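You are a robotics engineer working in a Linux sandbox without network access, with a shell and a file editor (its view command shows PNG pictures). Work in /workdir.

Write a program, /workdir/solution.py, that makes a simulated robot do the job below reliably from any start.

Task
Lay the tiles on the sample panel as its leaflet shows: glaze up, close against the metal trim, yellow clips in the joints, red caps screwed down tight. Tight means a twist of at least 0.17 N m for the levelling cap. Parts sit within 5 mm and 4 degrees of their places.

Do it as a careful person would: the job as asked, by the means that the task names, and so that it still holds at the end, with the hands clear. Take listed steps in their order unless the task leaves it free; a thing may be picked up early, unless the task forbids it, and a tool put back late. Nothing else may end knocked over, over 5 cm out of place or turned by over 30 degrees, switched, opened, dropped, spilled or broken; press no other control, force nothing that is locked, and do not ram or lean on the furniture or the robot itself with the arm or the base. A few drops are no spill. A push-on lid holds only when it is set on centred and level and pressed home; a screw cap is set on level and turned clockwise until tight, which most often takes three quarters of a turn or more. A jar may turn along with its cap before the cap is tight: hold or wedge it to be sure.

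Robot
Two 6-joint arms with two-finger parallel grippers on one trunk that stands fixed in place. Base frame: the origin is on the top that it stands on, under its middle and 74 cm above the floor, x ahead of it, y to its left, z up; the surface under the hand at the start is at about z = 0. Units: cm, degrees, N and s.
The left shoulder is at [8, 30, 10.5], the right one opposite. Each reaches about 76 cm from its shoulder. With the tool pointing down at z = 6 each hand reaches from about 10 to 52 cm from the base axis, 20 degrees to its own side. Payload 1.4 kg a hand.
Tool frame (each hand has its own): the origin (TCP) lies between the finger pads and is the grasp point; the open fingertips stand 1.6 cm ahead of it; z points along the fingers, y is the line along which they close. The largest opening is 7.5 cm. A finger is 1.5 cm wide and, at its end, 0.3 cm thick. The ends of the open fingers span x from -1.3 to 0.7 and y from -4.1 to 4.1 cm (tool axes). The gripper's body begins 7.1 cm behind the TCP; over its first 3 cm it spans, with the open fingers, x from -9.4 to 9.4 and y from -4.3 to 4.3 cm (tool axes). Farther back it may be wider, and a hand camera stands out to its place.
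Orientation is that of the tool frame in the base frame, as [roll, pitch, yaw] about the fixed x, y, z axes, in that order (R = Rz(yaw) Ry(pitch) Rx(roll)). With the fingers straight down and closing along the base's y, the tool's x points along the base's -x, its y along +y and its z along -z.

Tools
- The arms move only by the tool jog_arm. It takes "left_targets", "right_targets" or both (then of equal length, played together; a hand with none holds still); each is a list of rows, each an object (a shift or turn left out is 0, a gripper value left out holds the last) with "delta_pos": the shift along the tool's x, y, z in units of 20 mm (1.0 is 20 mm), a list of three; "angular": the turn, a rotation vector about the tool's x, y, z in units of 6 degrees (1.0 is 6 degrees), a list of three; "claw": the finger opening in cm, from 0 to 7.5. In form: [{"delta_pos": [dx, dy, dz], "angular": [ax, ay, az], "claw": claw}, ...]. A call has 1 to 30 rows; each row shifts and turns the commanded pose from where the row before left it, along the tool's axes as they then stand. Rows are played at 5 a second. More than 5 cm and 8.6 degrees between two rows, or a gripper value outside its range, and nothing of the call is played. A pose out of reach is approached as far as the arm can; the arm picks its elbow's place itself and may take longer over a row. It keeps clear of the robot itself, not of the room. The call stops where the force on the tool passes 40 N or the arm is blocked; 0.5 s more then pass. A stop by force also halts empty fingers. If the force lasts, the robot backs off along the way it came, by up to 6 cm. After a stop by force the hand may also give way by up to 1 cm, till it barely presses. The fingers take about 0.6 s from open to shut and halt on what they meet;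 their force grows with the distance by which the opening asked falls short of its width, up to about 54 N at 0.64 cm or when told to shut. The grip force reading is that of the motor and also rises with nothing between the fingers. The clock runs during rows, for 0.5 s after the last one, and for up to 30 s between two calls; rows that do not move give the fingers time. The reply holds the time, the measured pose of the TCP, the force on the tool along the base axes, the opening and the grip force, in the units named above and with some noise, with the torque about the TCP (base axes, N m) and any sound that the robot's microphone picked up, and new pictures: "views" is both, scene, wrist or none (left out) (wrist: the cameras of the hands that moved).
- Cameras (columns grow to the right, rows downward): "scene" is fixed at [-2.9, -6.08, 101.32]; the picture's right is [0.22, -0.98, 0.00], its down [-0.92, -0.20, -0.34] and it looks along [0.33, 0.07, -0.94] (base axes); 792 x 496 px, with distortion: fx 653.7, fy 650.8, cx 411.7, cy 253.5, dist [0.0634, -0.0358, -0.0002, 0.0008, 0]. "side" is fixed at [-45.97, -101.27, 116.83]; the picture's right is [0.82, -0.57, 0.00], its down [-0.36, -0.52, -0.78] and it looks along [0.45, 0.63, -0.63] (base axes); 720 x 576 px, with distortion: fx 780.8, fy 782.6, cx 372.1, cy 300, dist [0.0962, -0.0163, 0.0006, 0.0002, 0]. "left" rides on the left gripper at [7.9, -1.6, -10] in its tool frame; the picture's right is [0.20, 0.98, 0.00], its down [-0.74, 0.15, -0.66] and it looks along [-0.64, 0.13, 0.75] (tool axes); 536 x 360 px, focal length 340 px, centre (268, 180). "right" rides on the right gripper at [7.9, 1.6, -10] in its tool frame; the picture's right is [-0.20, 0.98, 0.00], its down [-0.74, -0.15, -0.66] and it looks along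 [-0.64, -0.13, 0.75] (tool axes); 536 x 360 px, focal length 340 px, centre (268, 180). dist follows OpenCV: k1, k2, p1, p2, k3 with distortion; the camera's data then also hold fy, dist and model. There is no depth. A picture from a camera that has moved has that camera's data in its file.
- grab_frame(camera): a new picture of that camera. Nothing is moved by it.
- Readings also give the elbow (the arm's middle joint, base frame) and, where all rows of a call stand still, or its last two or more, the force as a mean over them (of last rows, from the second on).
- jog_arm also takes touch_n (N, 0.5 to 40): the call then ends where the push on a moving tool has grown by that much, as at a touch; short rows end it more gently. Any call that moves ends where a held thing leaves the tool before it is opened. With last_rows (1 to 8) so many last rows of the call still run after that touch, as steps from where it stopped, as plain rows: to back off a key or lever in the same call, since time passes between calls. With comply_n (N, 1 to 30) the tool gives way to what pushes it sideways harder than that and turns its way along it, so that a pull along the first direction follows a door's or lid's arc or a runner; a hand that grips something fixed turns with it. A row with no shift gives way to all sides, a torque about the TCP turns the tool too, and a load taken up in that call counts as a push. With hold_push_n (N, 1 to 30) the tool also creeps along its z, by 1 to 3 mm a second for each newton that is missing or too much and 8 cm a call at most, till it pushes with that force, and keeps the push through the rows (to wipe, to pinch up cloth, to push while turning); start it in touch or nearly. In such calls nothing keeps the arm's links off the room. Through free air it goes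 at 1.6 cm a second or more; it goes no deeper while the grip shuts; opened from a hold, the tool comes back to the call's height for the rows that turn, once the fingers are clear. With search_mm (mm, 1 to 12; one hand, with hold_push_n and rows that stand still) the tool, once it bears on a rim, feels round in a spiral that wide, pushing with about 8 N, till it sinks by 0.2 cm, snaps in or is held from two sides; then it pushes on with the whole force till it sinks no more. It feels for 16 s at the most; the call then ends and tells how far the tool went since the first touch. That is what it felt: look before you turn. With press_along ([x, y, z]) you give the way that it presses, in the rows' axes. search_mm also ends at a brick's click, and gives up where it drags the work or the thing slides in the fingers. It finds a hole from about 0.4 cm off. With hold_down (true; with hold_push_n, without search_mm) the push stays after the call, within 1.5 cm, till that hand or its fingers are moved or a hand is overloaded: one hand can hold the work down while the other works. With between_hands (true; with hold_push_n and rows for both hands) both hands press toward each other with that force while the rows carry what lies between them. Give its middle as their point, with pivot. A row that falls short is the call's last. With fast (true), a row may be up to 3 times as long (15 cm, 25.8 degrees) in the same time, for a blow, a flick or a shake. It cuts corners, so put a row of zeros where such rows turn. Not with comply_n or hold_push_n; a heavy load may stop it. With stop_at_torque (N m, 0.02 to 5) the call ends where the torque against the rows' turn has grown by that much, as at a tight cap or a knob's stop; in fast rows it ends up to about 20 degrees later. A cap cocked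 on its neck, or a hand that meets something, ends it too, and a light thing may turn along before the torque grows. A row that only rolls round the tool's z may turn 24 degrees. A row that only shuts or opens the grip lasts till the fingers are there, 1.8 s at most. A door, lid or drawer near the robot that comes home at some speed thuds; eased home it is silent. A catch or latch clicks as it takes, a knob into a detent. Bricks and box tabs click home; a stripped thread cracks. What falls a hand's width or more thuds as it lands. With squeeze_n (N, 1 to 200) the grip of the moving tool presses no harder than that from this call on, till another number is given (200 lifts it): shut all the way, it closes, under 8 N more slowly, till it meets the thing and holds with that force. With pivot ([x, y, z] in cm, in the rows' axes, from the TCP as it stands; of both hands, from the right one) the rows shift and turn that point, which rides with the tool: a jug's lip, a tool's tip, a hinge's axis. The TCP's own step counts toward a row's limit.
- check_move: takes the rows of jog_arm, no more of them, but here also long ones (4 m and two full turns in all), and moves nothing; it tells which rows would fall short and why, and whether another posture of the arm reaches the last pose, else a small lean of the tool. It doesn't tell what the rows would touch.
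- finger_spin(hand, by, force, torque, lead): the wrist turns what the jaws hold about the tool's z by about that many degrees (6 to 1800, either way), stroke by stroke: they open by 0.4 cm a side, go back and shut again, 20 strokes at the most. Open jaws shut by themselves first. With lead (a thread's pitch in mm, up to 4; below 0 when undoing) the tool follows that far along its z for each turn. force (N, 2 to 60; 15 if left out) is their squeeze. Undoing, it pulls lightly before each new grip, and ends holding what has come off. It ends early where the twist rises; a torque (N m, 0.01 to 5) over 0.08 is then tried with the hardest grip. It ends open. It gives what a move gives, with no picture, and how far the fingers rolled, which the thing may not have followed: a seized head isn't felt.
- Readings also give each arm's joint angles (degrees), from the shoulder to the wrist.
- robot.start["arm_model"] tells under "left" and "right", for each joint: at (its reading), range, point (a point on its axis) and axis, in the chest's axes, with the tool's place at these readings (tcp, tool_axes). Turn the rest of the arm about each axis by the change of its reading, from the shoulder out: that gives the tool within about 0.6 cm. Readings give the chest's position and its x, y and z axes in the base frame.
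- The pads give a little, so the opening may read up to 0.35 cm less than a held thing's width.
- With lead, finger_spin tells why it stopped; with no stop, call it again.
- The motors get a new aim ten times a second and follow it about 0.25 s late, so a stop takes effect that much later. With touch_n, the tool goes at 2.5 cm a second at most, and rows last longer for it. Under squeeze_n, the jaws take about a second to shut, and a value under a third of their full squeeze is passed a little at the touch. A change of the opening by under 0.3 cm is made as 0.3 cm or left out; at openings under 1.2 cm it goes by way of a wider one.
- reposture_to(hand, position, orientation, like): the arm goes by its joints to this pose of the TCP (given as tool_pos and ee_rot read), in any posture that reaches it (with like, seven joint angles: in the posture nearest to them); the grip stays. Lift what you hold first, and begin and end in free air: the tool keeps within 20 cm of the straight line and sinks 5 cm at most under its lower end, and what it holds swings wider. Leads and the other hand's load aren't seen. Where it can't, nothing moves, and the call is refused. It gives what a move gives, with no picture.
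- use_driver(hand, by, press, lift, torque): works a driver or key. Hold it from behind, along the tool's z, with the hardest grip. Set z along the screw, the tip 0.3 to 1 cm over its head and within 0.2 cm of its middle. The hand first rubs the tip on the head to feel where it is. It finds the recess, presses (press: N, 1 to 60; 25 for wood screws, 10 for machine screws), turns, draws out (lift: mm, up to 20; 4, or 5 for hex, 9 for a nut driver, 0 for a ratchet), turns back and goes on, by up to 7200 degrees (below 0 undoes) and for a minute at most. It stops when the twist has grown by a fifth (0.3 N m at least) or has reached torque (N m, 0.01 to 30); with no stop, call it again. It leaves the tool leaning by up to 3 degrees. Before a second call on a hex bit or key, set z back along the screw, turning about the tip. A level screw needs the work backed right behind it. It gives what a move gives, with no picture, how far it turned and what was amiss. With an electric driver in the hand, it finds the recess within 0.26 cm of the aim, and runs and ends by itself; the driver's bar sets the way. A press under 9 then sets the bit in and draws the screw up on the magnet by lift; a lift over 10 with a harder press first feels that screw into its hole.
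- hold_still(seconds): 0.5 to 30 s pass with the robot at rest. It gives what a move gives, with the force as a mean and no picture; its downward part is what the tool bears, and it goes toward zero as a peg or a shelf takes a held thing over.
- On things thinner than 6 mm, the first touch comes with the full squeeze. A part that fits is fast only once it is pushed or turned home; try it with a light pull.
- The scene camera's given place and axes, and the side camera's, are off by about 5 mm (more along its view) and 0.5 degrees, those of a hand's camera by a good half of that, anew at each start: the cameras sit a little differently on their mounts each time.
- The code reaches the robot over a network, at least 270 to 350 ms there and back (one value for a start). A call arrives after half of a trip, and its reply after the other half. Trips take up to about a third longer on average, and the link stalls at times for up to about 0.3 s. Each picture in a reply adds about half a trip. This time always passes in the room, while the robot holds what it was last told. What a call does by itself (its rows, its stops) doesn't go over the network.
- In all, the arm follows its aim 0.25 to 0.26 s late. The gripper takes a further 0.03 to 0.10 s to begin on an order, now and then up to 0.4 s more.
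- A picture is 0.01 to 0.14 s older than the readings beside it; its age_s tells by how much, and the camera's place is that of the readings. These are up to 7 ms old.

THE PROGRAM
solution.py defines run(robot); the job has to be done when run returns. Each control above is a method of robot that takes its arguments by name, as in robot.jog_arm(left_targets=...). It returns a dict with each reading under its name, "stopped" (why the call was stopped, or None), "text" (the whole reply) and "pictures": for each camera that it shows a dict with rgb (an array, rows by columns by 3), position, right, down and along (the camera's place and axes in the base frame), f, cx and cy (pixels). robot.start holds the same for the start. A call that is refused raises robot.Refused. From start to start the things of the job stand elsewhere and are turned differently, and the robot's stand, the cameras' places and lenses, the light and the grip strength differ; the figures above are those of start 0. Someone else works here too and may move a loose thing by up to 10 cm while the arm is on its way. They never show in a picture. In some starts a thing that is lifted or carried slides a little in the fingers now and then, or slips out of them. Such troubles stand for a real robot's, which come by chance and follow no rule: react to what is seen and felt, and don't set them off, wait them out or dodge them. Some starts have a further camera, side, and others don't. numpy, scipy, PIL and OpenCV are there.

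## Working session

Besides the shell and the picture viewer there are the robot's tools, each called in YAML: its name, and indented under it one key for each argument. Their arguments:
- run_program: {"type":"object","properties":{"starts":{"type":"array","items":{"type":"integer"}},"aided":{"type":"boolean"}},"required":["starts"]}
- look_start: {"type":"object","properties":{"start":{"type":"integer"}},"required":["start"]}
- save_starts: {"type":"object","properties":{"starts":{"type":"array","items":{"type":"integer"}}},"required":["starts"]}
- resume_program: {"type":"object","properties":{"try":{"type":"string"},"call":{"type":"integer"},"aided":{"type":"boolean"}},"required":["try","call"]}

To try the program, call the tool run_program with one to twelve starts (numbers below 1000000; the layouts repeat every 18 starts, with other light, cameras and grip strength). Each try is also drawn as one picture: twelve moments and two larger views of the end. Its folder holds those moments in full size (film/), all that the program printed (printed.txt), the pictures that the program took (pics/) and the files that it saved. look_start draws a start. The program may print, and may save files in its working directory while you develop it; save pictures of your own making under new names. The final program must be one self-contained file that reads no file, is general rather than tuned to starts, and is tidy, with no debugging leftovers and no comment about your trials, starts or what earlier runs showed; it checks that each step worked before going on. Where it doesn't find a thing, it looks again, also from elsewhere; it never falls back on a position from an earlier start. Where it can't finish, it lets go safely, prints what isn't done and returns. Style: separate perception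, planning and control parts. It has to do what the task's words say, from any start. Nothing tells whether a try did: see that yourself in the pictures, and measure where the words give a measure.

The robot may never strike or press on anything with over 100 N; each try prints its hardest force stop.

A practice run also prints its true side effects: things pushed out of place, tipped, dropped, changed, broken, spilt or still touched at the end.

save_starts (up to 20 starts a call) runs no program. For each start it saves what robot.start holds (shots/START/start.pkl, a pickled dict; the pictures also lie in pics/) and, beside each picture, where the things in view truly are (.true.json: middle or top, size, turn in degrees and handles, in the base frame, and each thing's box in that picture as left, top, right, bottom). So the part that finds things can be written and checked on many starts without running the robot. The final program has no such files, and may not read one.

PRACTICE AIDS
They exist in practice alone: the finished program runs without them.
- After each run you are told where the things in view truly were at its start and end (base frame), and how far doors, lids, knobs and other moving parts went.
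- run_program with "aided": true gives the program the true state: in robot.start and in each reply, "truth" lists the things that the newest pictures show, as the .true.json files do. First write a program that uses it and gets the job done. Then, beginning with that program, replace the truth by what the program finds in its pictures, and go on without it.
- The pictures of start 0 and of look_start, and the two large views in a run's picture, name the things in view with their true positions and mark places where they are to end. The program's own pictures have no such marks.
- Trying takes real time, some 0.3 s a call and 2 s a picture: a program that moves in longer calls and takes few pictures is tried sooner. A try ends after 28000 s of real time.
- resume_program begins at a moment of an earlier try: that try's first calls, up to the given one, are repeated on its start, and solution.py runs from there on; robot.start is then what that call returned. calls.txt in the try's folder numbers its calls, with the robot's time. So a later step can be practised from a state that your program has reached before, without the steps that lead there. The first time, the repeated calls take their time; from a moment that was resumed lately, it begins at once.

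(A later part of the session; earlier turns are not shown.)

```bash
cd /workdir; cat src/60_control*
```

```text
# ======================================================================================
# Control
# ======================================================================================

class Link:
    """The robot and its newest readings."""

    def __init__(self, robot):
        self.robot, self.readings, self.tools = robot, {}, {}
        self.take_in(robot.start)

    def take_in(self, reply):
        self.readings.update(reply)
        for hand in HANDS:
            if f"{hand}_ee_rot" in reply:
                roll, pitch, yaw = np.array(reply[f"{hand}_ee_rot"]) * DEG
                turn = rotation(yaw * EZ) @ rotation(pitch * EY) @ rotation(roll * EX)
                self.tools[hand] = make_pose(reply[f"{hand}_tool_pos"], turn)

    def call(self, control, **arguments):
        try:
            reply = getattr(self.robot, control)(**arguments)
        except self.robot.Refused as refusal:
            raise Setback(f"{control} is refused: {refusal}") from refusal
        self.take_in(reply)
        return reply

    def picture(self, camera):
        return self.call("grab_frame", camera=camera)["pictures"][camera]


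def paced(poses, speed):
    """One pose a row along a run of poses, easing in and out. speed is in cm a row."""
    steps = np.array([step_between(first, second) for first, second in zip(poses, poses[1:])])
    efforts = np.maximum(norm(steps[:, :3], axis=1) / speed, norm(steps[:, 3:], axis=1) / (7.5 * DEG))
    marks = np.r_[0, np.cumsum(efforts + 1e-9)]
    if marks[-1] < 0.5:
        return [poses[-1]]
    strides = np.r_[0.5, np.ones(int(np.ceil(max(0, marks[-1] - 0.9)))), 0.4]
    places = np.interp(np.cumsum(strides) / strides.sum() * marks[-1], marks, np.arange(len(poses)))
    return [between(poses[int(p)], poses[int(p) + 1], p % 1) for p in places[:-1]] + [poses[-1]]


class Arm:
    """One arm. Its methods take true poses of the tool; the command is kept in the readings' terms."""

    def __init__(self, link, hand, planner):
        self.link, self.hand, self.planner = link, hand, planner
        self.calibration, self.chain = planner.calibration, planner.chains[hand]
        self.command, self.trim = self.reading, np.zeros(6)
        self.load, self.in_hand, self.taken_at = None, np.eye(4), None

    @property
    def reading(self):
        return self.link.tools[self.hand]

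    @property
    def angles(self):
        return np.array(self.link.readings[f"{self.hand}_joint angles"])[self.chain.used] * DEG

    @property
    def opening(self):
        return float(self.link.readings[f"{self.hand}_grip_width"])

    @property
    def twist(self):
        """The torque on the tool about the vertical, against a clockwise turn."""
        return float(self.link.readings[f"{self.hand}_torque"][2])

    @property
    def tool(self):
        return self.calibration.tool(self.hand, self.angles, self.reading)

    @property
    def parked(self):
        return np.abs(self.angles - self.planner.parked(self.hand)).max() < 5 * DEG

    @property
    def held_up(self):
        lag = step_between(self.reading, self.command)
        return norm(lag[:3]) > 1.5 or norm(lag[3:]) > 4 * DEG

    def hulls(self):
        """Rough convex pieces of the whole arm."""
        points, ball = self.chain.forward(self.angles)[1], box((-3.5,) * 3, (3.5,) * 3)
        links = [np.vstack([first + ball, second + ball]) for first, second in zip(points, points[1:])]
        return links + [apply(self.reading, gripper_points(WIDEST))]

    def play(self, commands, claw=None, claw_row=0, **options):
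        """Sends the commands, one a row. Gives why the robot stopped, or None."""
        rows = []
        for before, after in zip([self.command] + commands, commands):
            step = step_between(np.eye(4), inv(before) @ after)
            rows.append({"delta_pos": (step[:3] / 2).tolist(), "angular": (step[3:] / (6 * DEG)).tolist()})
        if claw is not None:
            rows[min(claw_row, len(rows) - 1)]["claw"] = float(np.clip(claw, 0, WIDEST))
        for first in range(0, len(rows), 30):
            reply = self.link.call("jog_arm", **{f"{self.hand}_targets": rows[first:first + 30]}, **options)
            self.command = commands[first:first + 30][-1]
            stop = reply["stopped"] or "out of reach" in reply["text"] and self.held_up and "a pose is out of reach"
            if stop:
                self.command, self.trim = self.reading, np.zeros(6)
                if self.load is not None and "left the tool" in stop:
                    self.let_go(sure=False)
                return stop
        return None

    def hold(self, part, in_hand, taken_at):
        """Notes that a part is in the hand."""
        self.load, self.in_hand, self.taken_at, part.held = part, in_hand, taken_at, True

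    def let_go(self, sure):
        """Notes that the load is no longer in the hand."""
        part, self.load = self.load, None
        part.pose, part.held, part.sure = self.tool @ self.in_hand, False, sure

    def run(self, commands, claw=None, **options):
        stop = self.play(commands, claw, **options)
        if stop:
            raise Setback(f"the {self.hand} arm stopped: {stop}")

    def commands_for(self, tools):
        angles = self.angles
        for tool in tools:
            angles = self.calibration.angles_for(self.hand, tool, angles)
            if angles is None or self.chain.slack(angles) < -2.5 * DEG:
                raise Setback(f"a pose is out of the {self.hand} arm's reach")
            yield nudged(self.chain.forward(angles)[0], self.trim)

    def glide(self, *tools, speed=1.0, claw=None, wait=0):
        """Moves in straight lines through the poses, and stays for so many rows."""
        commands = [self.command]
        for command in self.commands_for(tools):
            commands += paced([commands[-1], command], speed)
        self.run(commands[1:] + commands[-1:] * wait, claw)

    def sweep(self, tools, claw=None, **options):
        """Moves through closely spaced poses without a halt. Gives why the robot stopped, or None."""
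        return self.play(paced([self.command, *self.commands_for(tools)], 1.0), claw, **options)

    def rise(self, height, aside=np.zeros(3)):
        """Moves aside and then up, leaning the tool if the wrist cannot keep its turn."""
        start = shifted(self.reading, aside)
        top = self.chain.forward(self.chain.nearest(shifted(start, height * EZ), self.angles))[0]
        start, top = nudged(start, self.trim), nudged(top, self.trim)
        self.run(paced([self.command, start], 0.6) + paced([start, top], 1.0))

    def settle(self, tool, tolerance=0.08, tries=3):
        """Trims the command until the tool stands at a pose in free air."""
        for _ in range(tries):
            error = step_between(self.tool, tool)
            if norm(error[:2]) < tolerance and abs(error[2]) < 1.5 * tolerance and norm(error[3:]) < 0.8 * DEG:
                return
            self.correct(0.8)
            self.glide(tool)

    def correct(self, gain=1.0):
        """Notes how far the tool trails its command in free air, for the moves that follow."""
        if self.held_up:
            raise Setback(f"the {self.hand} hand is held up")
        self.trim = self.trim + gain * (step_between(self.reading, self.command) - self.trim)

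    def advance(self, tool, direction, least, most):
        """Pushes on to a pose. The arm gives like a spring, so the command leads the tool by at least
        and at most so much. Gives how far the tool stays short."""
        ahead = least
        while True:
            self.glide(shifted(tool, ahead * direction), speed=0.35)
            short = (tool - self.tool)[:3, 3] @ direction
            if short < 0.07 or ahead + short > most - 0.1:
                return short
            ahead = min(most - short, ahead + short + 0.05)

    def feel(self, tool, direction):
        """Goes along a level direction until something near a pose holds the tool back. Short steps
        let it keep that pose's height."""
        ahead = past = (self.tool - tool)[:3, 3] @ direction
        sunk, stalls = 0.0, 0
        for _ in range(12):
            former, ahead = past, min(ahead + 0.42, past + 0.95)
            self.glide(shifted(tool, ahead * direction - sunk * EZ), speed=0.4)
            past, risen = (self.tool - tool)[:3, 3] @ direction, (self.tool - tool)[2, 3]
            if past > 0.9:
                break
            stalls = stalls + 1 if ahead - past > 0.85 and past - former < 0.05 else 0
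            resisted = ahead - past > 0.75 or ahead - past > 0.45 and past - former < 0.15
            if stalls > 1 or resisted and past > -0.7 and ahead > 0.1:
                return
            sunk += max(0.9 * risen, 0.4 * risen)
        raise Setback(f"the {self.hand} hand feels nothing in its way")

    def relax(self):
        """Takes the command back to where the tool is, so that it presses on nothing."""
        self.run(paced([self.command, self.reading], 1.0))
        self.trim = np.zeros(6)

    def grip(self, opening, **options):
        self.run([self.command], opening, **options)

    def travel(self, goal, claw=None):
        """Goes over all things to a posture."""
        start = self.chain.inverse(self.command, self.angles)
        openings = np.unique(np.linspace(self.opening, self.opening if claw is None else claw, 3).round(1))
        body = [gripper_points(opening) for opening in openings]
        if self.load is not None:
            sag = 0.7 * (self.load.kind.shape == "tile")
            body.append(apply(self.in_hand, part_points(self.load.kind) - sag * EZ))
        runs = self.planner.path(self.hand, self.angles if start is None else start, goal, np.vstack(body))
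        commands, starts = [self.command], []
        for postures in runs:
            starts.append(len(commands))
            if len(postures):
                poses = [commands[-1]] + [self.chain.forward(angles)[0] for angles in postures[1:]]
                commands += paced(poses, 3.0 if len(postures) > 8 else 1.6)
        self.trim = np.zeros(6)
        self.run(commands[1:] + commands[-1:], claw, claw_row=starts[1] if starts[1] > 1 else 0)
        self.command = between(self.command, self.reading, 0.3)
        self.correct(0.3)

    def go_to(self, tool, claw=None):
        angles = self.planner.posture(self.hand, tool)
        if angles is None:
            raise Setback(f"a pose is out of the {self.hand} arm's reach")
        self.travel(angles, claw)

    def park(self):
        if not self.parked:
            self.travel(self.planner.parked(self.hand))


class Screwing:
    """Turns a cap clockwise about its stem, in strokes between the first and the last of some headings.
    The hand bears down lightly, which keeps the clip's foot in its lane, and towards the far trim, so that
    the stem does not open the joint. The tiles give way under a tight cap, so it then bears harder."""

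    STEP, PRESS, LEAD = 3 * DEG, 0.35, 0.55

    def __init__(self, arm, place, level, lean, headings, to_trim):
        self.arm, self.place, self.start_level, self.lean = arm, place + 0.1 * to_trim, level, lean
        self.bearing = to_trim - EZ
        self.first, self.last = headings[0], headings[-1]
        self.heading, self.turned = self.first, 0.0

    @property
    def level(self):
        return max(TILE_TOP, self.start_level - THREAD_PITCH * self.turned / (2 * np.pi))

    def tool(self):
        return screwing(self.place, self.level - 0.05, self.heading, self.lean)

    def turn_to(self, heading, holding):
        """The tool's poses on the way to a heading; the cap follows if it is held."""
        for step in np.linspace(self.heading, heading, 2 + int(abs(heading - self.heading) / (10 * DEG)))[1:]:
            self.heading, self.turned = step, self.turned + holding * (self.heading - step)
            yield shifted(self.tool(), self.PRESS * holding * self.bearing)

    def take_hold(self, opening):
        stop = self.arm.sweep(self.turn_to(self.first, False), opening)
        if stop:
            raise Setback(f"the {self.arm.hand} arm stopped: {stop}")
        self.arm.correct(0.6)
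        self.arm.settle(self.tool(), 0.12, tries=2)
        self.arm.grip(0.0)
        if abs(self.arm.opening - 2 * NECK_RADIUS) > 0.45:
            raise Setback("the fingers miss the cap")

    def stroke(self):
        """Turns to the end of the stroke. Tells whether the cap resisted on the way."""
        stop = self.arm.sweep(self.turn_to(self.last, True), stop_at_torque=0.14)
        if stop:
            short = (yaw_of(self.arm.tool @ inv(self.tool())) + np.pi / 2) % (2 * np.pi) - np.pi / 2
            self.heading, self.turned = self.heading + short, self.turned - short
        return bool(stop)

    def strain(self, twist, back):
        """Turns on in small steps until the twist is reached, the stroke ends or the cap proves to run
        freely. Then unwinds the wrist and turns back by that much. Gives the highest twist."""
        twists, lead = [0.0], self.LEAD * self.bearing
        while self.heading > self.last and twists[-1] < twist and (len(twists) < 7 or max(twists[-6:]) > 0.12):
            tools = self.turn_to(self.heading - self.STEP, True)
            self.arm.glide(*(shifted(tool, lead * (max(twists) > 0.12)) for tool in tools), wait=3)
            twists.append(self.arm.twist)
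        if max(twists) > 0.12:
            unwound = self.heading + yaw_of(self.arm.reading @ inv(self.arm.command)) + back
            self.arm.glide(*(shifted(tool, lead) for tool in self.turn_to(unwound, False)), wait=2)
            self.arm.relax()
        return max(twists)
```

```bash
cd /workdir; cat src/70_job*
```

```text
# ======================================================================================
# The job
# ======================================================================================

class Job:
    """Works through the leaflet, checking each step and trying it again after a setback."""

    ATTEMPTS = 8
    TIGHT, TIGHT_ENOUGH, TURN_BACK = 0.38, 0.27, 4.5 * DEG
    AROUND_CAP = 2 * NECK_RADIUS + 1.8

    def __init__(self, robot):
        self.link = Link(robot)
        self.bench = Bench(Calibration(robot.start))
        self.planner, self.eyes = Planner(self.bench), Eyes(self.link, self.bench)
        self.arms = {hand: Arm(self.link, hand, self.planner) for hand in HANDS}
        self.slots, self.upset, self.viewed_from = leaflet(), False, []

    # ---- The whole ----

    def work(self):
        self.persist(self.prepare)
        for count in range(len(self.slots)):
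            self.persist(self.fill_all, self.slots[:count + 1])

    def persist(self, step, *arguments):
        for _ in range(self.ATTEMPTS):
            try:
                if self.upset:
                    self.recover()
                return step(*arguments)
            except SETBACKS as setback:
                print(f"Setback: {setback}.")
                self.upset = True
        raise Setback("a step fails again and again")

    def fill_all(self, slots):
        for slot in slots:
            if not slot.done:
                self.fill(slot)

    def fill(self, slot):
        set_down, finish = {"tile": (self.lay_tile, self.align_tile), "clip": (self.lay_clip, self.slide_clip),
                            "cap": (self.lay_cap, self.tighten)}[slot.kind.shape]
        arm = None if slot.part is not None else self.fetch(slot)
        if arm is not None:
            set_down(arm, slot)
        finish(slot)
        slot.done = True

    def recover(self):
        """Starts afresh from a look over the bench. Clips that no tile holds yet are checked again."""
        for arm in self.arms.values():
            self.free(arm)
        self.scan()
        if not any(self.bench.on_panel(part.middle) for part in self.bench.loose(GREEN) + self.bench.loose(WHITE)):
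            for slot, cover in zip(self.slots, self.slots[2:]):
                slot.done &= slot.kind is not CLIP or cover.part is not None
        self.upset = False

    def free(self, arm):
        """Gets a hand empty and clear of the work, whatever it was doing."""
        if arm.parked:
            return
        arm.relax()
        if arm.load is None and arm.opening > 1:
            arm.grip(min(arm.opening + 0.8, WIDEST))
        arm.rise(2.5)
        arm.command = arm.reading
        if arm.load is not None and arm.load.kind is not CLIP and arm.opening < 0.6:
            arm.let_go(sure=False)
        if arm.load is not None:
            with contextlib.suppress(*SETBACKS):
                self.eyes.look(arm)
            self.put_aside(arm, arm.hand)

    def leave(self):
        """Ends with both hands empty and away from the work."""
        for arm in self.arms.values():
            for _ in range(3):
                with contextlib.suppress(*SETBACKS):
                    self.free(arm)
                    arm.park()

    # ---- Looking ----

    def use(self, hand):
        """That hand's arm, with the other one out of its way."""
        for other in HANDS:
            if other != hand:
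                self.arms[other].park()
        return self.arms[hand]

    def scan(self, anew=False):
        """Looks over the whole bench with both arms aside."""
        for arm in self.arms.values():
            arm.park()
        view = self.eyes.scene(self.link.picture("scene"), self.arms.values())
        self.eyes.find_panel(view, anew)
        if anew:
            self.bench.board = self.bench.panel
        self.eyes.find_loose_parts(view)

    def prepare(self):
        """Finds the kit, and learns how each arm and its camera stand to the panel."""
        start = self.link.robot.start["pictures"]
        self.eyes.find_panel(self.eyes.scene(start["scene"], self.arms.values()), anew=True)
        self.bench.board = self.bench.panel
        for hand, arm in self.arms.items():
            self.eyes.learn_mount(arm, start[hand])
        self.scan(anew=True)
        for hand in ("right", "left"):
            self.calibrate(self.use(hand))

    def calibrate(self, arm):
        side, seen = SIDE[arm.hand], 0
        stations = [(-11, 5, -10, 15), (-9, 2, -70, 15), (-12, 8, 30, 0), (-13, 0, -35, 30), (-8, 9, 0, 15)]
        for x, y, heading, lean in stations:
            target = apply(self.bench.panel, (x, PANEL_MIDDLE[1] + side * y, RIB_TOP))
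            options = self.planner.viewpoints(arm.hand, target, side * heading * DEG, lean * DEG, 9.0)
            if options:
                arm.go_to(options[0][1], claw=WIDEST if seen == 0 else 4.0 / seen)
                seen += self.eyes.look(arm, learn_mount=True).shows_panel
            if seen == 3:
                return
        if seen == 0:
            raise Setback(f"the {arm.hand} hand does not see the panel")

    def views_of(self, point, distance):
        """Views of a point from near by, without end, as far as can be from sides not used before."""
        def repeats(tool):
            return sum(norm(point - target) < 2 and norm(step_between(tool, former)[3:]) < 40 * DEG
                       for target, former in self.viewed_from)

        options = [(cost + 0.04 * norm(point - arm.chain.base) + 0.5 * arm.parked, arm.hand, tool)
                   for arm in self.arms.values()
                   for cost, tool in self.planner.viewpoints(arm.hand, point, distance=distance)]
        while options:
            _, hand, tool = min(options, key=lambda option: option[0] + 9 * repeats(option[2]))
            self.viewed_from.append((point, tool))
            arm = self.use(hand)
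            arm.go_to(tool, claw=WIDEST)
            view = self.eyes.look(arm)
            self.eyes.detect(view)
            yield view

    def inspect(self, part):
        """Measures a part from near by, or strikes it off the list if it is not there."""
        for view in itertools.islice(self.views_of(part.middle, 7.5), 3):
            if part.sure or self.eyes.measure(view, part):
                return
        self.bench.parts.remove(part)

    def survey(self, kind):
        """Measures the loose parts of a kind; tiles on their rack are measured as they are taken.
        While none is known, the hands' cameras search the bench."""
        for place in (None, *itertools.product((-30, -12), np.arange(-48, 20, 13))):
            if place is not None:
                for view in itertools.islice(self.views_of(apply(self.bench.board, (*place, RACK_TOP)), 13), 1):
                    for pose in itertools.islice(self.eyes.sightings(view, kind), 2):
                        self.bench.note(kind, pose, False)
            while doubtful := [part for part in self.bench.loose(kind) if not (part.sure or self.bench.on_rack(part))]:
                self.inspect(doubtful[0])
            if self.bench.loose(kind):
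                return
        raise Setback(f"no loose {kind.name} is found")

    # ---- Fetching a part ----

    def fetch(self, slot):
        """Takes a part for the slot into a hand that can lay it, and gives that arm; gives None if
        a part lies there already."""
        waiting = [slot] + [other for other in self.slots
                            if other.kind is slot.kind and other.part is None and other is not slot]
        for _ in range(5):
            self.survey(slot.kind)
            for part in self.bench.loose(slot.kind):
                if self.planner.nearly_laid(slot, part):
                    slot.take_in(part)
                    return None
            part, hand, grip, relative = self.planner.choose(waiting)
            if hand is not None:
                return self.take(self.use(hand), part, grip, relative)
            self.make_reachable(part, self.planner.helper(slot))
        raise Setback(f"no {slot.kind.name} can be brought to its place")

    def make_reachable(self, part, helper):
        """Stands a part up or hands it over by way of the bench, or else clears the room around it."""
        neighbours = sorted((other for other in self.bench.parts
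                             if other.loose and norm(other.middle - part.middle) < 9),
                            key=lambda other: norm(other.middle - part.middle))
        for other in neighbours:
            if not other.sure:
                return self.inspect(other)
        for other in neighbours:
            detour = self.planner.detour(other, helper)
            if detour is not None:
                return self.put_aside(self.take(self.use(detour[0]), other, *detour[1:]), helper)
        part.sure = False
        raise Setback(f"a {part.kind.name} lies where no hand can take it")

    def take(self, arm, part, grip, relative):
        """Measures a part from above, grips it and lifts it. A tile that the fingertips hold too
        high or too low is gripped once more."""
        part.grips_tried.append((arm.hand, grip))
        arm.go_to(backed(part.pose @ relative, Planner.HOVER), claw=grip.opening)
        for _ in range(3):
            if not self.eyes.measure(self.eyes.look(arm), part):
                part.sure = False
                raise Setback(f"the {part.kind.name} is not where it was")
            tool = part.pose @ relative
            hover = backed(tool, Planner.HOVER)
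            if norm(step_between(arm.tool, hover)[:3]) < 1.5:
                break
            arm.go_to(hover)
        arm.glide(hover, backed(tool, 1.2))
        arm.correct()
        self.close_on(arm, part, grip, tool)
        if part.kind.shape == "tile":
            self.eyes.look(arm)
            too_high = fingertip_level(inv(arm.in_hand)) - fingertip_level(grip.pose)
            if abs(too_high) > 0.25:
                arm.let_go(sure=True)
                arm.grip(grip.opening)
                tool = shifted(tool, -np.clip(too_high, -0.6, 0.5) * EZ)
                self.close_on(arm, part, grip, tool)
        away = -0.5 * self.bench.panel[:3, 0] * (part.kind is CLIP and self.bench.on_panel(part.middle))
        lift = (2.2 if part.kind.shape == "tile" else 1.5) * EZ
        arm.glide(shifted(tool, away), shifted(tool, away + lift), speed=0.6)
        self.eyes.look(arm)
        return arm

    def close_on(self, arm, part, grip, tool):
        arm.glide(tool, speed=0.6)
        arm.settle(tool, 0.12, tries=1)
        arm.grip(0.0)
        if not grip.width - 0.5 < arm.opening < grip.width + 0.4:
            part.sure = False
            arm.grip(grip.opening)
            raise Setback(f"the fingers miss the {part.kind.name}")
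        arm.hold(part, inv(grip.pose), tool)

    def put_aside(self, arm, helper):
        """Sets the held part down upright in a free place, or else back where it was."""
        part, opening = arm.load, min(arm.opening + 1.5, WIDEST)
        pose = self.planner.aside(arm.hand, part, inv(arm.in_hand), opening, helper)
        tool = arm.taken_at if pose is None else pose @ inv(arm.in_hand)
        arm.go_to(shifted(tool, 2 * EZ))
        arm.glide(shifted(tool, 0.7 * EZ))
        arm.correct()
        arm.glide(shifted(tool, -0.2 * EZ), speed=0.3, wait=1)
        arm.relax()
        arm.let_go(sure=False)
        arm.grip(opening)
        arm.rise(3.0)

    def bring(self, arm, slot, offset):
        """Carries the held part to an offset from where it is to be set down, and measures there
        how it is held. Gives the pose to set it down in, in the panel's frame."""
        pose = None
        for arrived in (False, True, True, True):
            obstacles = Obstacles(self.bench, slot.beneath())
            option = self.planner.lay(arm.hand, slot, inv(arm.in_hand), arm.opening, obstacles, 0.1, pose)
            if option is None:
                raise Setback(f"the {slot.kind.name} cannot be laid as it is held")
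            pose, local = option[1], inv(self.bench.panel) @ option[1]
            off = step_between(self.bench.panel @ shifted(local, offset), arm.load.pose)
            if arrived and norm(off[:3]) < 1.0 and norm(off[3:]) < 6 * DEG:
                return local
            arm.go_to(self.holding(arm, shifted(local, offset)))
            self.eyes.look(arm)
        raise Setback(f"the {slot.kind.name} does not come to its place")

    def holding(self, arm, local):
        """The tool's pose that gives the held part this pose in the panel's frame."""
        return self.bench.panel @ local @ inv(arm.in_hand)

    def release(self, arm, slot, level, opening):
        """Lets go of a part that stands level in its slot, or short of it."""
        slot.take_in(arm.load)
        arm.let_go(sure=True)
        slot.part.pose = flat_pose(np.r_[slot.part.pose[:2, 3], level], yaw_of(slot.part.pose))
        arm.grip(opening)

    def confirm(self, slot):
        """Looks at a laid part from other sides, after it did not show as expected."""
        within = 0.7, 0.7, 0.85 * (slot.kind is CAP)
        for view in itertools.islice(self.views_of(slot.part.middle, 7.5), 3):
            if self.eyes.locate(view, slot.part, within)[:2].max() < 0.1:
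                return
        raise self.vacate(slot, "is not seen where it was laid")

    def vacate(self, slot, fault):
        """Counts the slot's part as loose again, and gives the setback to raise."""
        slot.part.sure = False
        slot.clear()
        return Setback(f"the {slot} {fault}")

    # ---- Tiles ----

    def lay_tile(self, arm, slot):
        """Moves the tile to the left just above the ribs, which it might catch on, until it meets the
        trim or its neighbour. Sets it down there, a finger's room short of its place."""
        local, left = self.bring(arm, slot, np.array([0, -Planner.TILE_ASIDE, 2.0])), self.bench.panel[:3, 1]

        def at(aside, height):
            return self.holding(arm, shifted(local, (0, aside, height)))

        def lower(aside, height, press):
            if arm.advance(at(aside, height), -EZ, press, 1.2) > 0.35:
                raise Setback(f"the {slot} does not go down")

        arm.correct(0.7)
        lower(-Planner.TILE_ASIDE, 0.5, 0.0)
        contact = (TRIM_GAP, JOINT)[slot.column] + 0.08
        arm.feel(at(contact, 0.4), left)
        pose = arm.tool @ arm.in_hand
        unseen = contact - (pose - self.bench.panel @ local)[:3, 3] @ left
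        arm.in_hand = inv(arm.tool) @ shifted(pose, unseen * left)
        arm.glide(at(0, 0.4), speed=0.4)
        arm.settle(at(0, 0.4), 0.12, tries=2)
        lower(0, 0.2, 0.3)
        arm.relax()
        self.release(arm, slot, RIB_TOP, TILE[0] + 0.7)
        arm.rise(1.8)

    def align_tile(self, slot):
        for _ in range(2):
            self.push_home(slot, 0)
            self.push_home(slot, 1)
            shift, turn = self.bench.offset(slot, slot.part)
            if shift[0] > -0.25 and abs(turn) < 1.5 * DEG:
                return
        if shift[0] < -0.45 or abs(turn) > 3 * DEG:
            raise Setback(f"the {slot} lies askew")

    def push_home(self, slot, axis):
        """Pushes a tile or clip with shut fingers towards the far trim (axis 0) or the left trim
        (axis 1), until a look across that axis shows it at its place."""
        part, within = slot.part, ((0.6, 0.3 * (slot.kind is CLIP), 0), (0.25, 1.2, 0))[axis]
        leads = (0.0, 0.7) if part.kind is CLIP else (0.35, (1.4, 1.7)[axis])
        extra, expected = 0.35 * (part.kind is CLIP or (slot.row, slot.column)[axis] == 0), None
        confirmed = False
        for tolerance in np.linspace((0.12, 0.22)[axis], 0.4, 6):
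            arm, direction, touching, _ = self.plan_push(slot, axis, self.arms.values())
            self.use(arm.hand).go_to(shifted(touching, 2.5 * EZ - 0.6 * direction), claw=0.0)
            confirmed = self.eyes.locate(self.eyes.look(arm), part, within)[axis] > 0.08 and not confirmed
            if confirmed:
                self.confirm(slot)
                continue
            if part.kind is CLIP and abs(self.bench.offset(slot, part)[0][1]) > 0.3:
                raise self.vacate(slot, "stands beside its lane")
            _, direction, touching, gap = self.plan_push(slot, axis, [arm])
            if gap < tolerance:
                return
            extra += 0.0 if expected is None else np.clip(gap - expected, 0, 0.3)
            arm.correct()
            arm.glide(shifted(touching, 1.2 * EZ - 0.6 * direction), shifted(touching, -0.6 * direction), speed=0.7)
            arm.correct()
            expected = arm.advance(shifted(touching, (gap + extra) * direction), direction, *leads)
            moved = min(-self.bench.offset(slot, part)[0][axis], gap + extra - expected)
            part.pose = shifted(part.pose, moved * direction)
            arm.rise(2.0, -0.5 * direction)
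        raise self.vacate(slot, "does not come to its place")

    def plan_push(self, slot, axis, arms):
        """The arm and direction of a push, the tool's pose at first touch, and the way to go from there.
        A tile that lies askew is pushed nearer to the end that lags."""
        part, panel = slot.part, self.bench.panel
        shift, turn = self.bench.offset(slot, part)
        gap, aside = -shift[axis], 0.0
        if part.kind.shape == "tile" and axis == 0 and abs(turn) > 0.8 * DEG:
            aside = np.clip(21 * turn / max(gap, 0.01), -5.5, 5.5)
        size = STEM if part.kind is CLIP else TILE
        contact = part.pose[:3, 3] + panel[:3, :3] @ rotation(turn * EZ) @ (aside * EY - np.eye(3)[axis] * size / 2)
        gap += aside * turn
        for arm in sorted(arms, key=lambda arm: arm.parked):
            tool = self.planner.pusher(arm.hand, part, contact, panel[:3, axis], gap, arm.tool)
            if tool is not None:
                return arm, panel[:3, axis], tool, gap
        raise Setback(f"the {slot} cannot be reached for a push")

    # ---- Clips ----

    def lay_clip(self, arm, slot):
        """Sets the clip down with one side of its foot on the rib beside its lane, so that the other
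        side drops into the lane. Takes it again, moves it over until that side meets the opposite rib,
        and lets it fall flat."""
        local = shifted(self.bring(arm, slot, np.array([0, 0.3, 1.6])), (0, 0.3, RIB_TOP - SLAB_TOP + 0.1))
        across, tool = self.bench.panel[:3, 1], self.holding(arm, local)
        arm.correct()
        arm.glide(tool, speed=0.4)
        arm.settle(tool, 0.12, tries=1)
        self.release(arm, slot, SLAB_TOP, 0.9)
        slot.part.pose = self.bench.panel @ make_pose((local[0, 3], *slot.pose[1:3, 3]))
        arm.relax()
        arm.grip(0.0)
        arm.glide(shifted(arm.tool, -0.9 * across), shifted(arm.tool, -0.45 * across), speed=0.25)
        arm.grip(1.4)
        arm.rise(3.2)

    def slide_clip(self, slot):
        self.push_home(slot, 0)

    # ---- Caps ----

    def lay_cap(self, arm, slot):
        """Lowers the cap over the stem, circling a little if it catches, until it rests on the thread."""
        local = self.bring(arm, slot, (STEM_TOP - TILE_TOP + 0.9) * EZ)
        local[:2, 3] = (local + inv(self.bench.panel) @ slot.under.part.pose)[:2, 3] / 2

        def at(level):
            return self.holding(arm, shifted(local, (level - TILE_TOP) * EZ))

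        arm.correct()
        arm.glide(at(STEM_TOP + 0.4), speed=0.5)
        arm.settle(at(STEM_TOP + 0.4))
        for level in np.linspace(STEM_TOP, THREAD_START - 0.3, 4)[1:]:
            for radius in (0.0, 0.3, 0.6):
                circle = [shifted(at(level), offset) for offset in ring(radius, 0, 6) if radius]
                arm.glide(*circle, at(level), speed=0.35, wait=1)
                if (arm.tool @ arm.in_hand)[2, 3] < max(level, THREAD_START) + 0.4:
                    break
            else:
                raise Setback("the cap does not go over the stem")
        arm.relax()
        self.release(arm, slot, THREAD_START, self.AROUND_CAP)

    def check_cap(self, arm, slot):
        """The level of a cap's underside, by a look at it."""
        if self.eyes.locate(self.eyes.look(arm), slot.part, (0.25, 0.25, 0.85)).max() > 0.3:
            tool = arm.tool
            self.confirm(slot)
            self.use(arm.hand).go_to(tool, claw=self.AROUND_CAP)
        if norm(self.bench.offset(slot, slot.part)[0][:2]) > 0.8:
            raise self.vacate(slot, "stands beside its stem")
        return slot.part.pose[2, 3]

    def tighten(self, slot):
        """Screws the cap down stroke by stroke until the twist shows that it is tight. That twists the
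        clip in its lane, so a column's last cap is turned a little back with all that it clamps."""
        hand, lean, headings = self.planner.strokes(slot, self.AROUND_CAP)
        arm = self.use(hand)
        arm.go_to(screwing(slot.part.pose[:3, 3], slot.part.pose[2, 3] + 0.3, headings[0], lean), claw=self.AROUND_CAP)
        level = np.clip(self.check_cap(arm, slot), TILE_TOP, THREAD_START)
        screw = Screwing(arm, slot.part.pose[:3, 3], level, lean, headings, self.bench.panel[:3, 0])
        peak, strained = 0.0, 0
        while peak < (self.TIGHT if strained < 3 else self.TIGHT_ENOUGH):
            if screw.turned > ((level - TILE_TOP) / THREAD_PITCH + 1.6) * 360 * DEG:
                if level > TILE_TOP + 0.45 or strained:
                    raise Setback(f"the {slot} does not become tight")
                screw.take_hold(self.AROUND_CAP)
                arm.hold(slot.part, inv(arm.tool) @ slot.part.pose, arm.tool)
                raise self.vacate(slot, "has missed the thread and is taken off")
            screw.take_hold(self.AROUND_CAP)
            if screw.stroke():
                peak = max(peak, screw.strain(self.TIGHT, self.TURN_BACK * slot.row))
                strained += peak > 0.15
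            arm.grip(self.AROUND_CAP)
            slot.part.pose[2, 3] = screw.level
        if self.check_cap(arm, slot) > TILE_TOP + 0.45:
            raise Setback(f"the {slot} binds above the tiles")
        arm.rise(2.0)


def run(robot):
    job = Job(robot)
    try:
        job.work()
    except Setback as setback:
        print(f"Giving up: {setback}.")
    job.leave()
    undone = [str(slot) for slot in job.slots if not slot.done]
    print("Not done: " + "; ".join(undone) + "." if undone else "All tiles, clips and caps are in place.")
```

```bash
cd /workdir; cat dev/x4.py; cat dev/x1.py; cat dev/lg.sh; ls runs | tail -20; ls runs/037_start8 runs/037_start8/pics | head -150
```

```text
# practice only: lets go of parts on the way, to exercise the recovery
RNG=[None];ARMED=[None];DID=set()
_fill2=Job.fill
def fill2(self,slot):
    i=self.slots.index(slot)
    if RNG[0] is None:RNG[0]=np.random.default_rng(int(abs(self.bench.panel[1,3])*1e4))
    ARMED[0]=None
    if i not in DID:
        DID.add(i);u=RNG[0].random()
        if u<.33:ARMED[0]='ribs' if slot.kind.shape=='tile' and u<.14 else 'air'
    _fill2(self,slot)
Job.fill=fill2
_play=Arm.play
def play(self,commands,claw=None,claw_row=0,**o):
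    if ARMED[0]=='air' and self.load is not None and len(commands)>9 and sys._getframe(4).f_code.co_name=='bring':
        ARMED[0]=None;k=int(RNG[0].integers(3,len(commands)));P_('TESTDROP',self.load.kind.name,k,len(commands))
        _play(self,commands[:k],min(self.opening+1.2,WIDEST),max(0,k-2));self.command=self.reading
        if self.load is not None:self.let_go(sure=False)
        return 'test: the held thing left the tool'
    return _play(self,commands,claw,claw_row,**o)
Arm.play=play
_feel2=Arm.feel
def feel2(self,tool,d):
    if ARMED[0]=='ribs':
        ARMED[0]=None;P_('TESTDROP on ribs');self.grip(5.7);self.let_go(sure=False);raise Setback('test drop')
    return _feel2(self,tool,d)
Arm.feel=feel2


def run(robot):
    job=make_job(robot)
    try:
        try:
            if not RESUME:job.persist(job.prepare);checkpoint('prepared')
            for count in range(len(job.slots)):job.persist(job.fill_all,job.slots[:count+1])
        except Setback as s:print('Giving up',s)
        job.leave();print('done',sum(s.done for s in job.slots))
    except Exception:P_(traceback.format_exc())
    dump()


def run(robot):
    job=make_job(robot)
    try:
        try:
            if not RESUME:job.persist(job.prepare);checkpoint('prepared')
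            for count in range(len(job.slots)):job.persist(job.fill_all,job.slots[:count+1])
        except Setback as s:print('Giving up',s)
        job.leave();print('done',sum(s.done for s in job.slots))
    except Exception:P_(traceback.format_exc())
    dump()
#!/bin/bash
# lg.sh run [first_call [last_call]]: compact log
awk -v a=${2:-0} -v b=${3:-99999} '{n=substr($1,2)+0; if(n>=a&&n<=b)print}' /workdir/runs/$1/log.txt | grep -v "look#[0-9]* . panel [^|R]*$" | grep -v "look#[0-9]* .$" | sed -e 's/panel [^R]* | held/held/' -e 's/ yaw \(-\?[0-9]*\) tilt 0/ \1/' | cut -c1-${W:-170}
032_start1011
032_start1012
033_start1008
033_start1010
034_start2
034_start20
034_start5
034_start6
034_start7
034_start9
035_start9
036_start6
037_start0
037_start10
037_start13
037_start14
037_start22
037_start27
037_start3
037_start8
runs/037_start8:
calls.txt
ck_016.pkl
ck_050.pkl
ck_104.pkl
ck_144.pkl
ck_172.pkl
ck_216.pkl
ck_277.pkl
ck_319.pkl
ck_348.pkl
ck_376.pkl
ck_378.pkl
ck_407.pkl
ck_409.pkl
ck_439.pkl
ck_441.pkl
ck_473.pkl
ck_475.pkl
ck_507.pkl
ck_509.pkl
ck_543.pkl
ck_545.pkl
ck_581.pkl
ck_583.pkl
film
film.png
log.txt
pics
printed.txt
shots.pkl
solution.py
trace.pkl

runs/037_start8/pics:
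000_left.json
000_left.png
000_right.json
000_right.png
000_scene.json
000_scene.png
000_side.json
000_side.png
004_scene.json
004_scene.png
007_right.json
007_right.png
009_right.json
009_right.png
012_right.json
012_right.png
017_left.json
017_left.png
019_left.json
019_left.png
022_left.json
022_left.png
025_left.json
025_left.png
031_left.json
031_left.png
033_left.json
033_left.png
036_left.json
036_left.png
052_left.json
052_left.png
062_left.json
062_left.png
065_left.json
065_left.png
069_right.json
069_right.png
074_right.json
074_right.png
077_right.json
077_right.png
084_scene.json
084_scene.png
087_right.json
087_right.png
089_right.json
089_right.png
094_right.json
094_right.png
096_right.json
096_right.png
099_right.json
099_right.png
117_right.json
117_right.png
127_right.json
127_right.png
130_right.json
130_right.png
132_right.json
132_right.png
136_left.json
136_left.png
138_left.json
138_left.png
143_right.json
143_right.png
145_right.json
145_right.png
151_left.json
151_left.png
156_left.json
156_left.png
158_left.json
158_left.png
168_left.json
168_left.png
176_left.json
176_left.png
181_right.json
181_right.png
187_right.json
187_right.png
190_right.json
190_right.png
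200_right.json
200_right.png
207_right.json
207_right.png
210_right.json
210_right.png
215_right.json
215_right.png
217_right.json
217_right.png
219_right.json
219_right.png
221_right.json
221_right.png
236_right.json
236_right.png
243_right.json
243_right.png
253_right.json
253_right.png
255_right.json
255_right.png
258_left.json
258_left.png
263_left.json
263_left.png
265_left.json
265_left.png
271_scene.json
```

```bash
cd /workdir; for r in 8:215 0:210 27:218; do s=${r%:*}; c=${r#*:}; echo == $s; grep -n TESTDROP runs/037_start$s/log.txt; done; W=200 dev/lg.sh 037_start8 255 330
```

```text
== 8
32:[59 125] TESTDROP white tile 10 14
119:[225 453] TESTDROP green tile 10 23
154:[285 577] TESTDROP clip 12 25
== 0
83:[159 315] TESTDROP white tile 10 22
125:[219 437] TESTDROP green tile 10 23
== 27
32:[61 128] TESTDROP white tile 10 14
69:[120 245] TESTDROP clip 6 34
123:[228 447] TESTDROP green tile 12 23
194:[334 692] TESTDROP clip 6 34
224:[392 813] TESTDROP clip 14 16
[257 521] advance short -0.24 lag [0.17 -0.01 0.05 -0.29 -0.5 -0.05] F [1.7, -1.3, 1.6]
[257 521] relax lag [0.17 -0.01 0.05 -0.29 -0.5 -0.05] F [1.7, -1.3, 1.6] load at [-9.48 -22.9 3.39]
[262 526] locate green tile sd [0.02 0.02 0.02] 67/69 d [-0.02 0.] est-true [-0.04 -0.01 -0.03] true [-9.5 -22.9 3.9] -90 ERR [-1.71 -0.08] -0.3
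[265 533] advance short -0.06 lag [0.63 0.21 -0.45 0.07 -0.4 -0.07] F [-1.7, 1.1, 2.5]
[268 536] locate green tile sd [0.02 0.02 0.02] 67/67 d [-0.31 0.] est-true [-0.04 -0.01 -0.03] true [-8.1 -22.9 3.9] -91 ERR [-0.31 -0.08] -1.3
[270 541] advance short -0.08 lag [0.31 0.13 -0.51 -0.05 -0.3 -0.03] F [-3.1, 2.1, -0.4]
[273 546] locate green tile sd [0.02 0.02 0.02] 65/65 d [0.06 0.01] est-true [-0.07 -0. -0.04] true [-7.7 -22.9 3.9] -90 ERR [0.06 -0.07] 0.5
[277 559] locate green tile sd [0.02 0.02 0.02] 73/77 d [0.12 0.09] est-true [0.05 0.09 -0.02] true [-7.7 -22.9 3.9] -90 ERR [0.18 0.02] 0.7
[277 559] == checkpoint green tile of row 2, right
[278 566] take clip left [24.97 14.22 0.89] lean -0 w 0.2
[280 570] measure clip True 82/86 d [-0.04 0.19 -0. -0.01 0.19 -0.36] est-true [0.07 0.16 -0.01] true [-22.7 -0.9 2.9] 31 tilt 0
[285 577] look#63 l held 66/70 d [0.06 0.01 -0.2 -0.11 -0.75 0.05] est-true [0.03 0.08 0.03] true [-22.8 -0.8 4.] yaw 31 tilt 1
[285 577] TESTDROP clip 12 25
[286 581] PRINT Setback: the left arm stopped: test: the held thing left the tool.
[286 581] relax lag [0. 0. 0. 0. 0. 0.] F [-0.4, -0.7, 0.0] load at [-19.14 -3.58 6.04]
[291 590] scan wh?(30,-28,1.7) cl?(27,12,0.9) cl(14,22,0.7) ca(21,-4,0.9) ca?(20,-12,0.9) ca?(20,-24,0.9) ca?(23,-35,0.9)
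[293 598] detect clip [27.43 12.25 0.9] tilt 0 est-true [0.05 -0.01 -0.] true [-20.2 -2.9 2.9] -10
[293 598] take clip left [27.43 12.25 0.9] lean 10 w 0.2
[295 602] measure clip True 78/95 d [0. 0.09 0.01 -0.06 -0.01 -0.46] est-true [0.04 0.08 0.01] true [-20.2 -2.9 2.9] -10 tilt 0
[300 609] look#66 l held 65/72 d [0.12 0.02 -0.17 -0.25 -0.78 -0.06] est-true [-0.06 0.03 0.14] true [-20.2 -2.5 4.] yaw -10 tilt 1
[302 614] look#67 l held 70/71 d [-0.01 0.02 0.02 0.19 0.6 0.06] est-true [-0.07 0.06 0.11] true [-12.9 -10.1 7.] yaw -90 tilt 1
[305 619] relax lag [0.1 -0.03 0.07 -0.12 0.04 0.21] F [-0.3, 0.1, -0.3] load at [-13.25 -10.31 3.14]
[312 630] locate clip sd [0.02 0.02 0.02] 70/81 d [-0.25 -0.05] est-true [0.07 0.05 0.03] true [-13.4 -10.7 5.1] -90 ERR [-2.85 -0.05] 0.6
[316 639] advance short 0.04 lag [0.35 -0.04 0.02 -0.48 -0.16 -0.14] F [-1.0, 0.4, 0.0]
[319 644] locate clip sd [0.03 0.04 0.02] 42/52 d [0.19 -0.04] est-true [0.01 0.01 0.03] true [-10.3 -10.7 5.1] -90 ERR [0.19 -0.09] 0.9
[319 644] == checkpoint clip of row 2, left
[320 651] take clip right [14.15 22.4 0.69] lean -24 w 0.2
[323 660] measure clip True 70/70 d [-0.02 0.02 -0.54 -1.42 -0.85 0.54] est-true [-0.06 0.16 0.15] true [-33.5 7. 2.] 143 tilt 0
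[329 668] look#71 r | held 67/68 d [0.26 0.02 -0.82 0.62 0.17 -0.59] est-true [0. 0.15 0.58] true [-33.6 6.9 3.3] yaw 144 tilt 1
```

```bash
cd /workdir; W=220 dev/lg.sh 037_start8 216 256; echo ...; W=220 dev/lg.sh 037_start8 345 400 | head -30; cat runs/037_start8/printed.txt | head -20
```

```text
[216 431] locate white tile sd [0.02 0.03 0.02] 76/76 d [0.06 -0.04] est-true [0.06 0.04 -0.02] true [-7.8 -7.6 3.9] -90 ERR [0.09 -0.03] 0.1
[216 431] == checkpoint white tile of row 2, left
[217 439] take green tile left [38.13 27.38 1.7] lean 24 w 5.0
[219 445] measure green tile True 98/98 d [0.28 -0.3 -0. 0.08 0.01 0.05] est-true [0.03 -0.16 -0.05] true [-9.3 12.2 2.2] -90 tilt 0
[223 451] look#49 l | held 70/70 d [-0.12 -0. 0.01 -0.12 -0.02 0.11] est-true [0.02 -0.3 -0.09] true [-9.3 12.2 2.2] -90
[225 453] look#50 l | held 70/70 d [-0.07 -0.02 0. -0.3 0.42 -0.16] est-true [-0.04 -0.37 -0.02] true [-9.6 12.2 3.5] yaw -90 tilt 1
[225 453] TESTDROP green tile 10 23
[226 457] PRINT Setback: the left arm stopped: test: the held thing left the tool.
[226 457] relax lag [0. 0. 0. 0. 0. 0.] F [-1.9, 1.0, -1.2] load at [-4.29 -4.39 7.71]
[231 466] scan gr?(30,27,1.7) gr?(43,11,7.7) wh?(30,-28,1.7) cl(25,14,0.9) cl(14,22,0.7) ca(21,-4,0.9) ca?(20,-12,0.9) ca?(20,-24,0.9) ca?(23,-35,0.9)
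[233 475] measure green tile False 35/105 d [1.79 -2.06 -3.31 -2.09 -0.46 11.42] est-true [0.27 1.11 0.95] true [-2.5 -7.6 3.9] -90 tilt 0
[235 479] look#52 l panel 85/128 REJ corr [-0. 0. -0.02 0.04 -0.01 -0.03]
[235 479] measure green tile False 55/98 d [-0.1 -1.1 -3.28 -2.12 -0.34 5.51] est-true [-1.62 2.06 0.97] true [-2.5 -7.6 3.9] -90 tilt 0
[237 484] look#53 l panel 20/42 REJ corr [-0. 0. -0.01 0.02 -0.01 -0.01]
[237 484] measure green tile False 49/106 d [0.7 -1.61 -3.4 -1.81 3.1 0.15] est-true [-0.79 1.55 0.85] true [-2.5 -7.6 3.9] -90 tilt 3
[237 484] take green tile left [29.88 27.38 1.7] lean 16 w 5.0
[239 490] look#54 l panel 47/52 REJ corr [-0. 0. -0. 0. -0. -0.]
[239 490] measure green tile True 94/94 d [0.28 0.04 -0.08 0.01 -0. -0.17] est-true [0.34 0.15 -0.13] true [-17.5 12.2 2.2] -90 tilt 0
[244 497] look#55 l | held 66/66 d [-0.18 -0. 0.03 0.02 0.17 0.36] est-true [0.33 -0.11 -0.16] true [-17.5 12.2 2.2] -90
[246 500] look#56 l panel 36/49 REJ corr [-0. 0. -0. 0. -0. -0.] | held 66/66 d [-0.03 0.01 0.01 -0.12 0.17 -0.06] est-true [0.31 -0.12 -0.08] true [-17.8 12.1 3.8] yaw -90 tilt 1
[248 507] look#57 l held 65/66 d [0.04 -0.01 -0. 0.32 0.07 -0.07] est-true [-0.04 -0.1 -0.07] true [-9.5 -23.8 5.6] yaw -90 tilt 1
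[249 509] advance short -0.46 lag [-0.03 -0.19 0.53 -0.79 -0.73 -0.13] F [1.3, -0.4, -0.5]
[254 516] feel past -0.07 lag [0.15 0.42 0.59] est-true [0.13 0.08 -0.03] true [-9.7 -22.6 4.3] yaw -90 tilt 1
...
[345 702] advance short 0.03 lag [0.48 0.13 0.28 0.43 -1.01 0.2] F [-2.3, -0.3, -0.5]
[348 707] locate clip sd [0.02 0.03 0.02] 55/56 d [0.28 -0.02] est-true [0.1 0.13 0.03] true [-10.3 -26. 5.1] 90 ERR [0.28 0.03] -0.1
[348 707] == checkpoint clip of row 2, right
[350 712] detect cap [20.32 -24.27 0.91] tilt 0 est-true [-0.03 0.05 0.01] true [-27. -39.5 2.4] 38
[352 716] detect cap [20.74 -12.27 0.91] tilt 0 est-true [-0.01 0.06 0.01] true [-26.7 -27.5 2.4] -39
[367 756] look#83 l panel 144/251 REJ corr [0.02 -0. 0.04 -0.14 0.07 0.06]
[369 760] look#84 l panel 20/40 REJ corr [0. -0. 0. -0.02 0.01 0.01]
[369 760] PRINT Setback: no loose green tile is found.
[369 760] relax lag [-0.1 0.01 0.02 0.33 0.04 0.17] F [0.9, 0.0, -0.1] load at [-16.49 17.03 10.4]
[374 768] scan wh?(30,-28,1.7) ca(21,-4,0.9) ca(21,-12,0.9) ca(20,-24,0.9) ca?(23,-35,0.9)
[376 778] locate clip sd [0.02 0.04 0.02] 36/52 d [-0.02 -0.03] est-true [-0.01 -0.03 0.03] true [-10.3 -10.7 5.1] -90 ERR [0.18 -0.13] -0.5
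[376 778] == checkpoint clip of row 2, left
[378 782] locate clip sd [0.03 0.04 0.02] 36/37 d [0.02 -0.15] est-true [0.12 -0.02 0.03] true [-10.3 -26. 5.1] 90 ERR [0.3 -0.12] 0.6
[378 782] == checkpoint clip of row 2, right
[380 788] look#87 l panel 58/98 REJ corr [-0.01 -0.07 0.08 -0.31 0.24 -0.02]
[382 792] detect cap [20.76 -3.78 0.91] tilt 0 est-true [0.88 0.12 0.01] true [-26.8 -19. 2.4] -171
[389 811] look#91 r panel 34/38 REJ corr [-0.01 -0.02 0.06 0.13 0.21 0.05]
[400 840] PRINT Setback: no loose green tile is found.
[400 840] relax lag [0.02 0. -0.05 0.2 0.05 0.] F [0.1, -0.3, -0.5] load at [-15.44 13.93 10.46]
[614 1506] PRINT done 8
```

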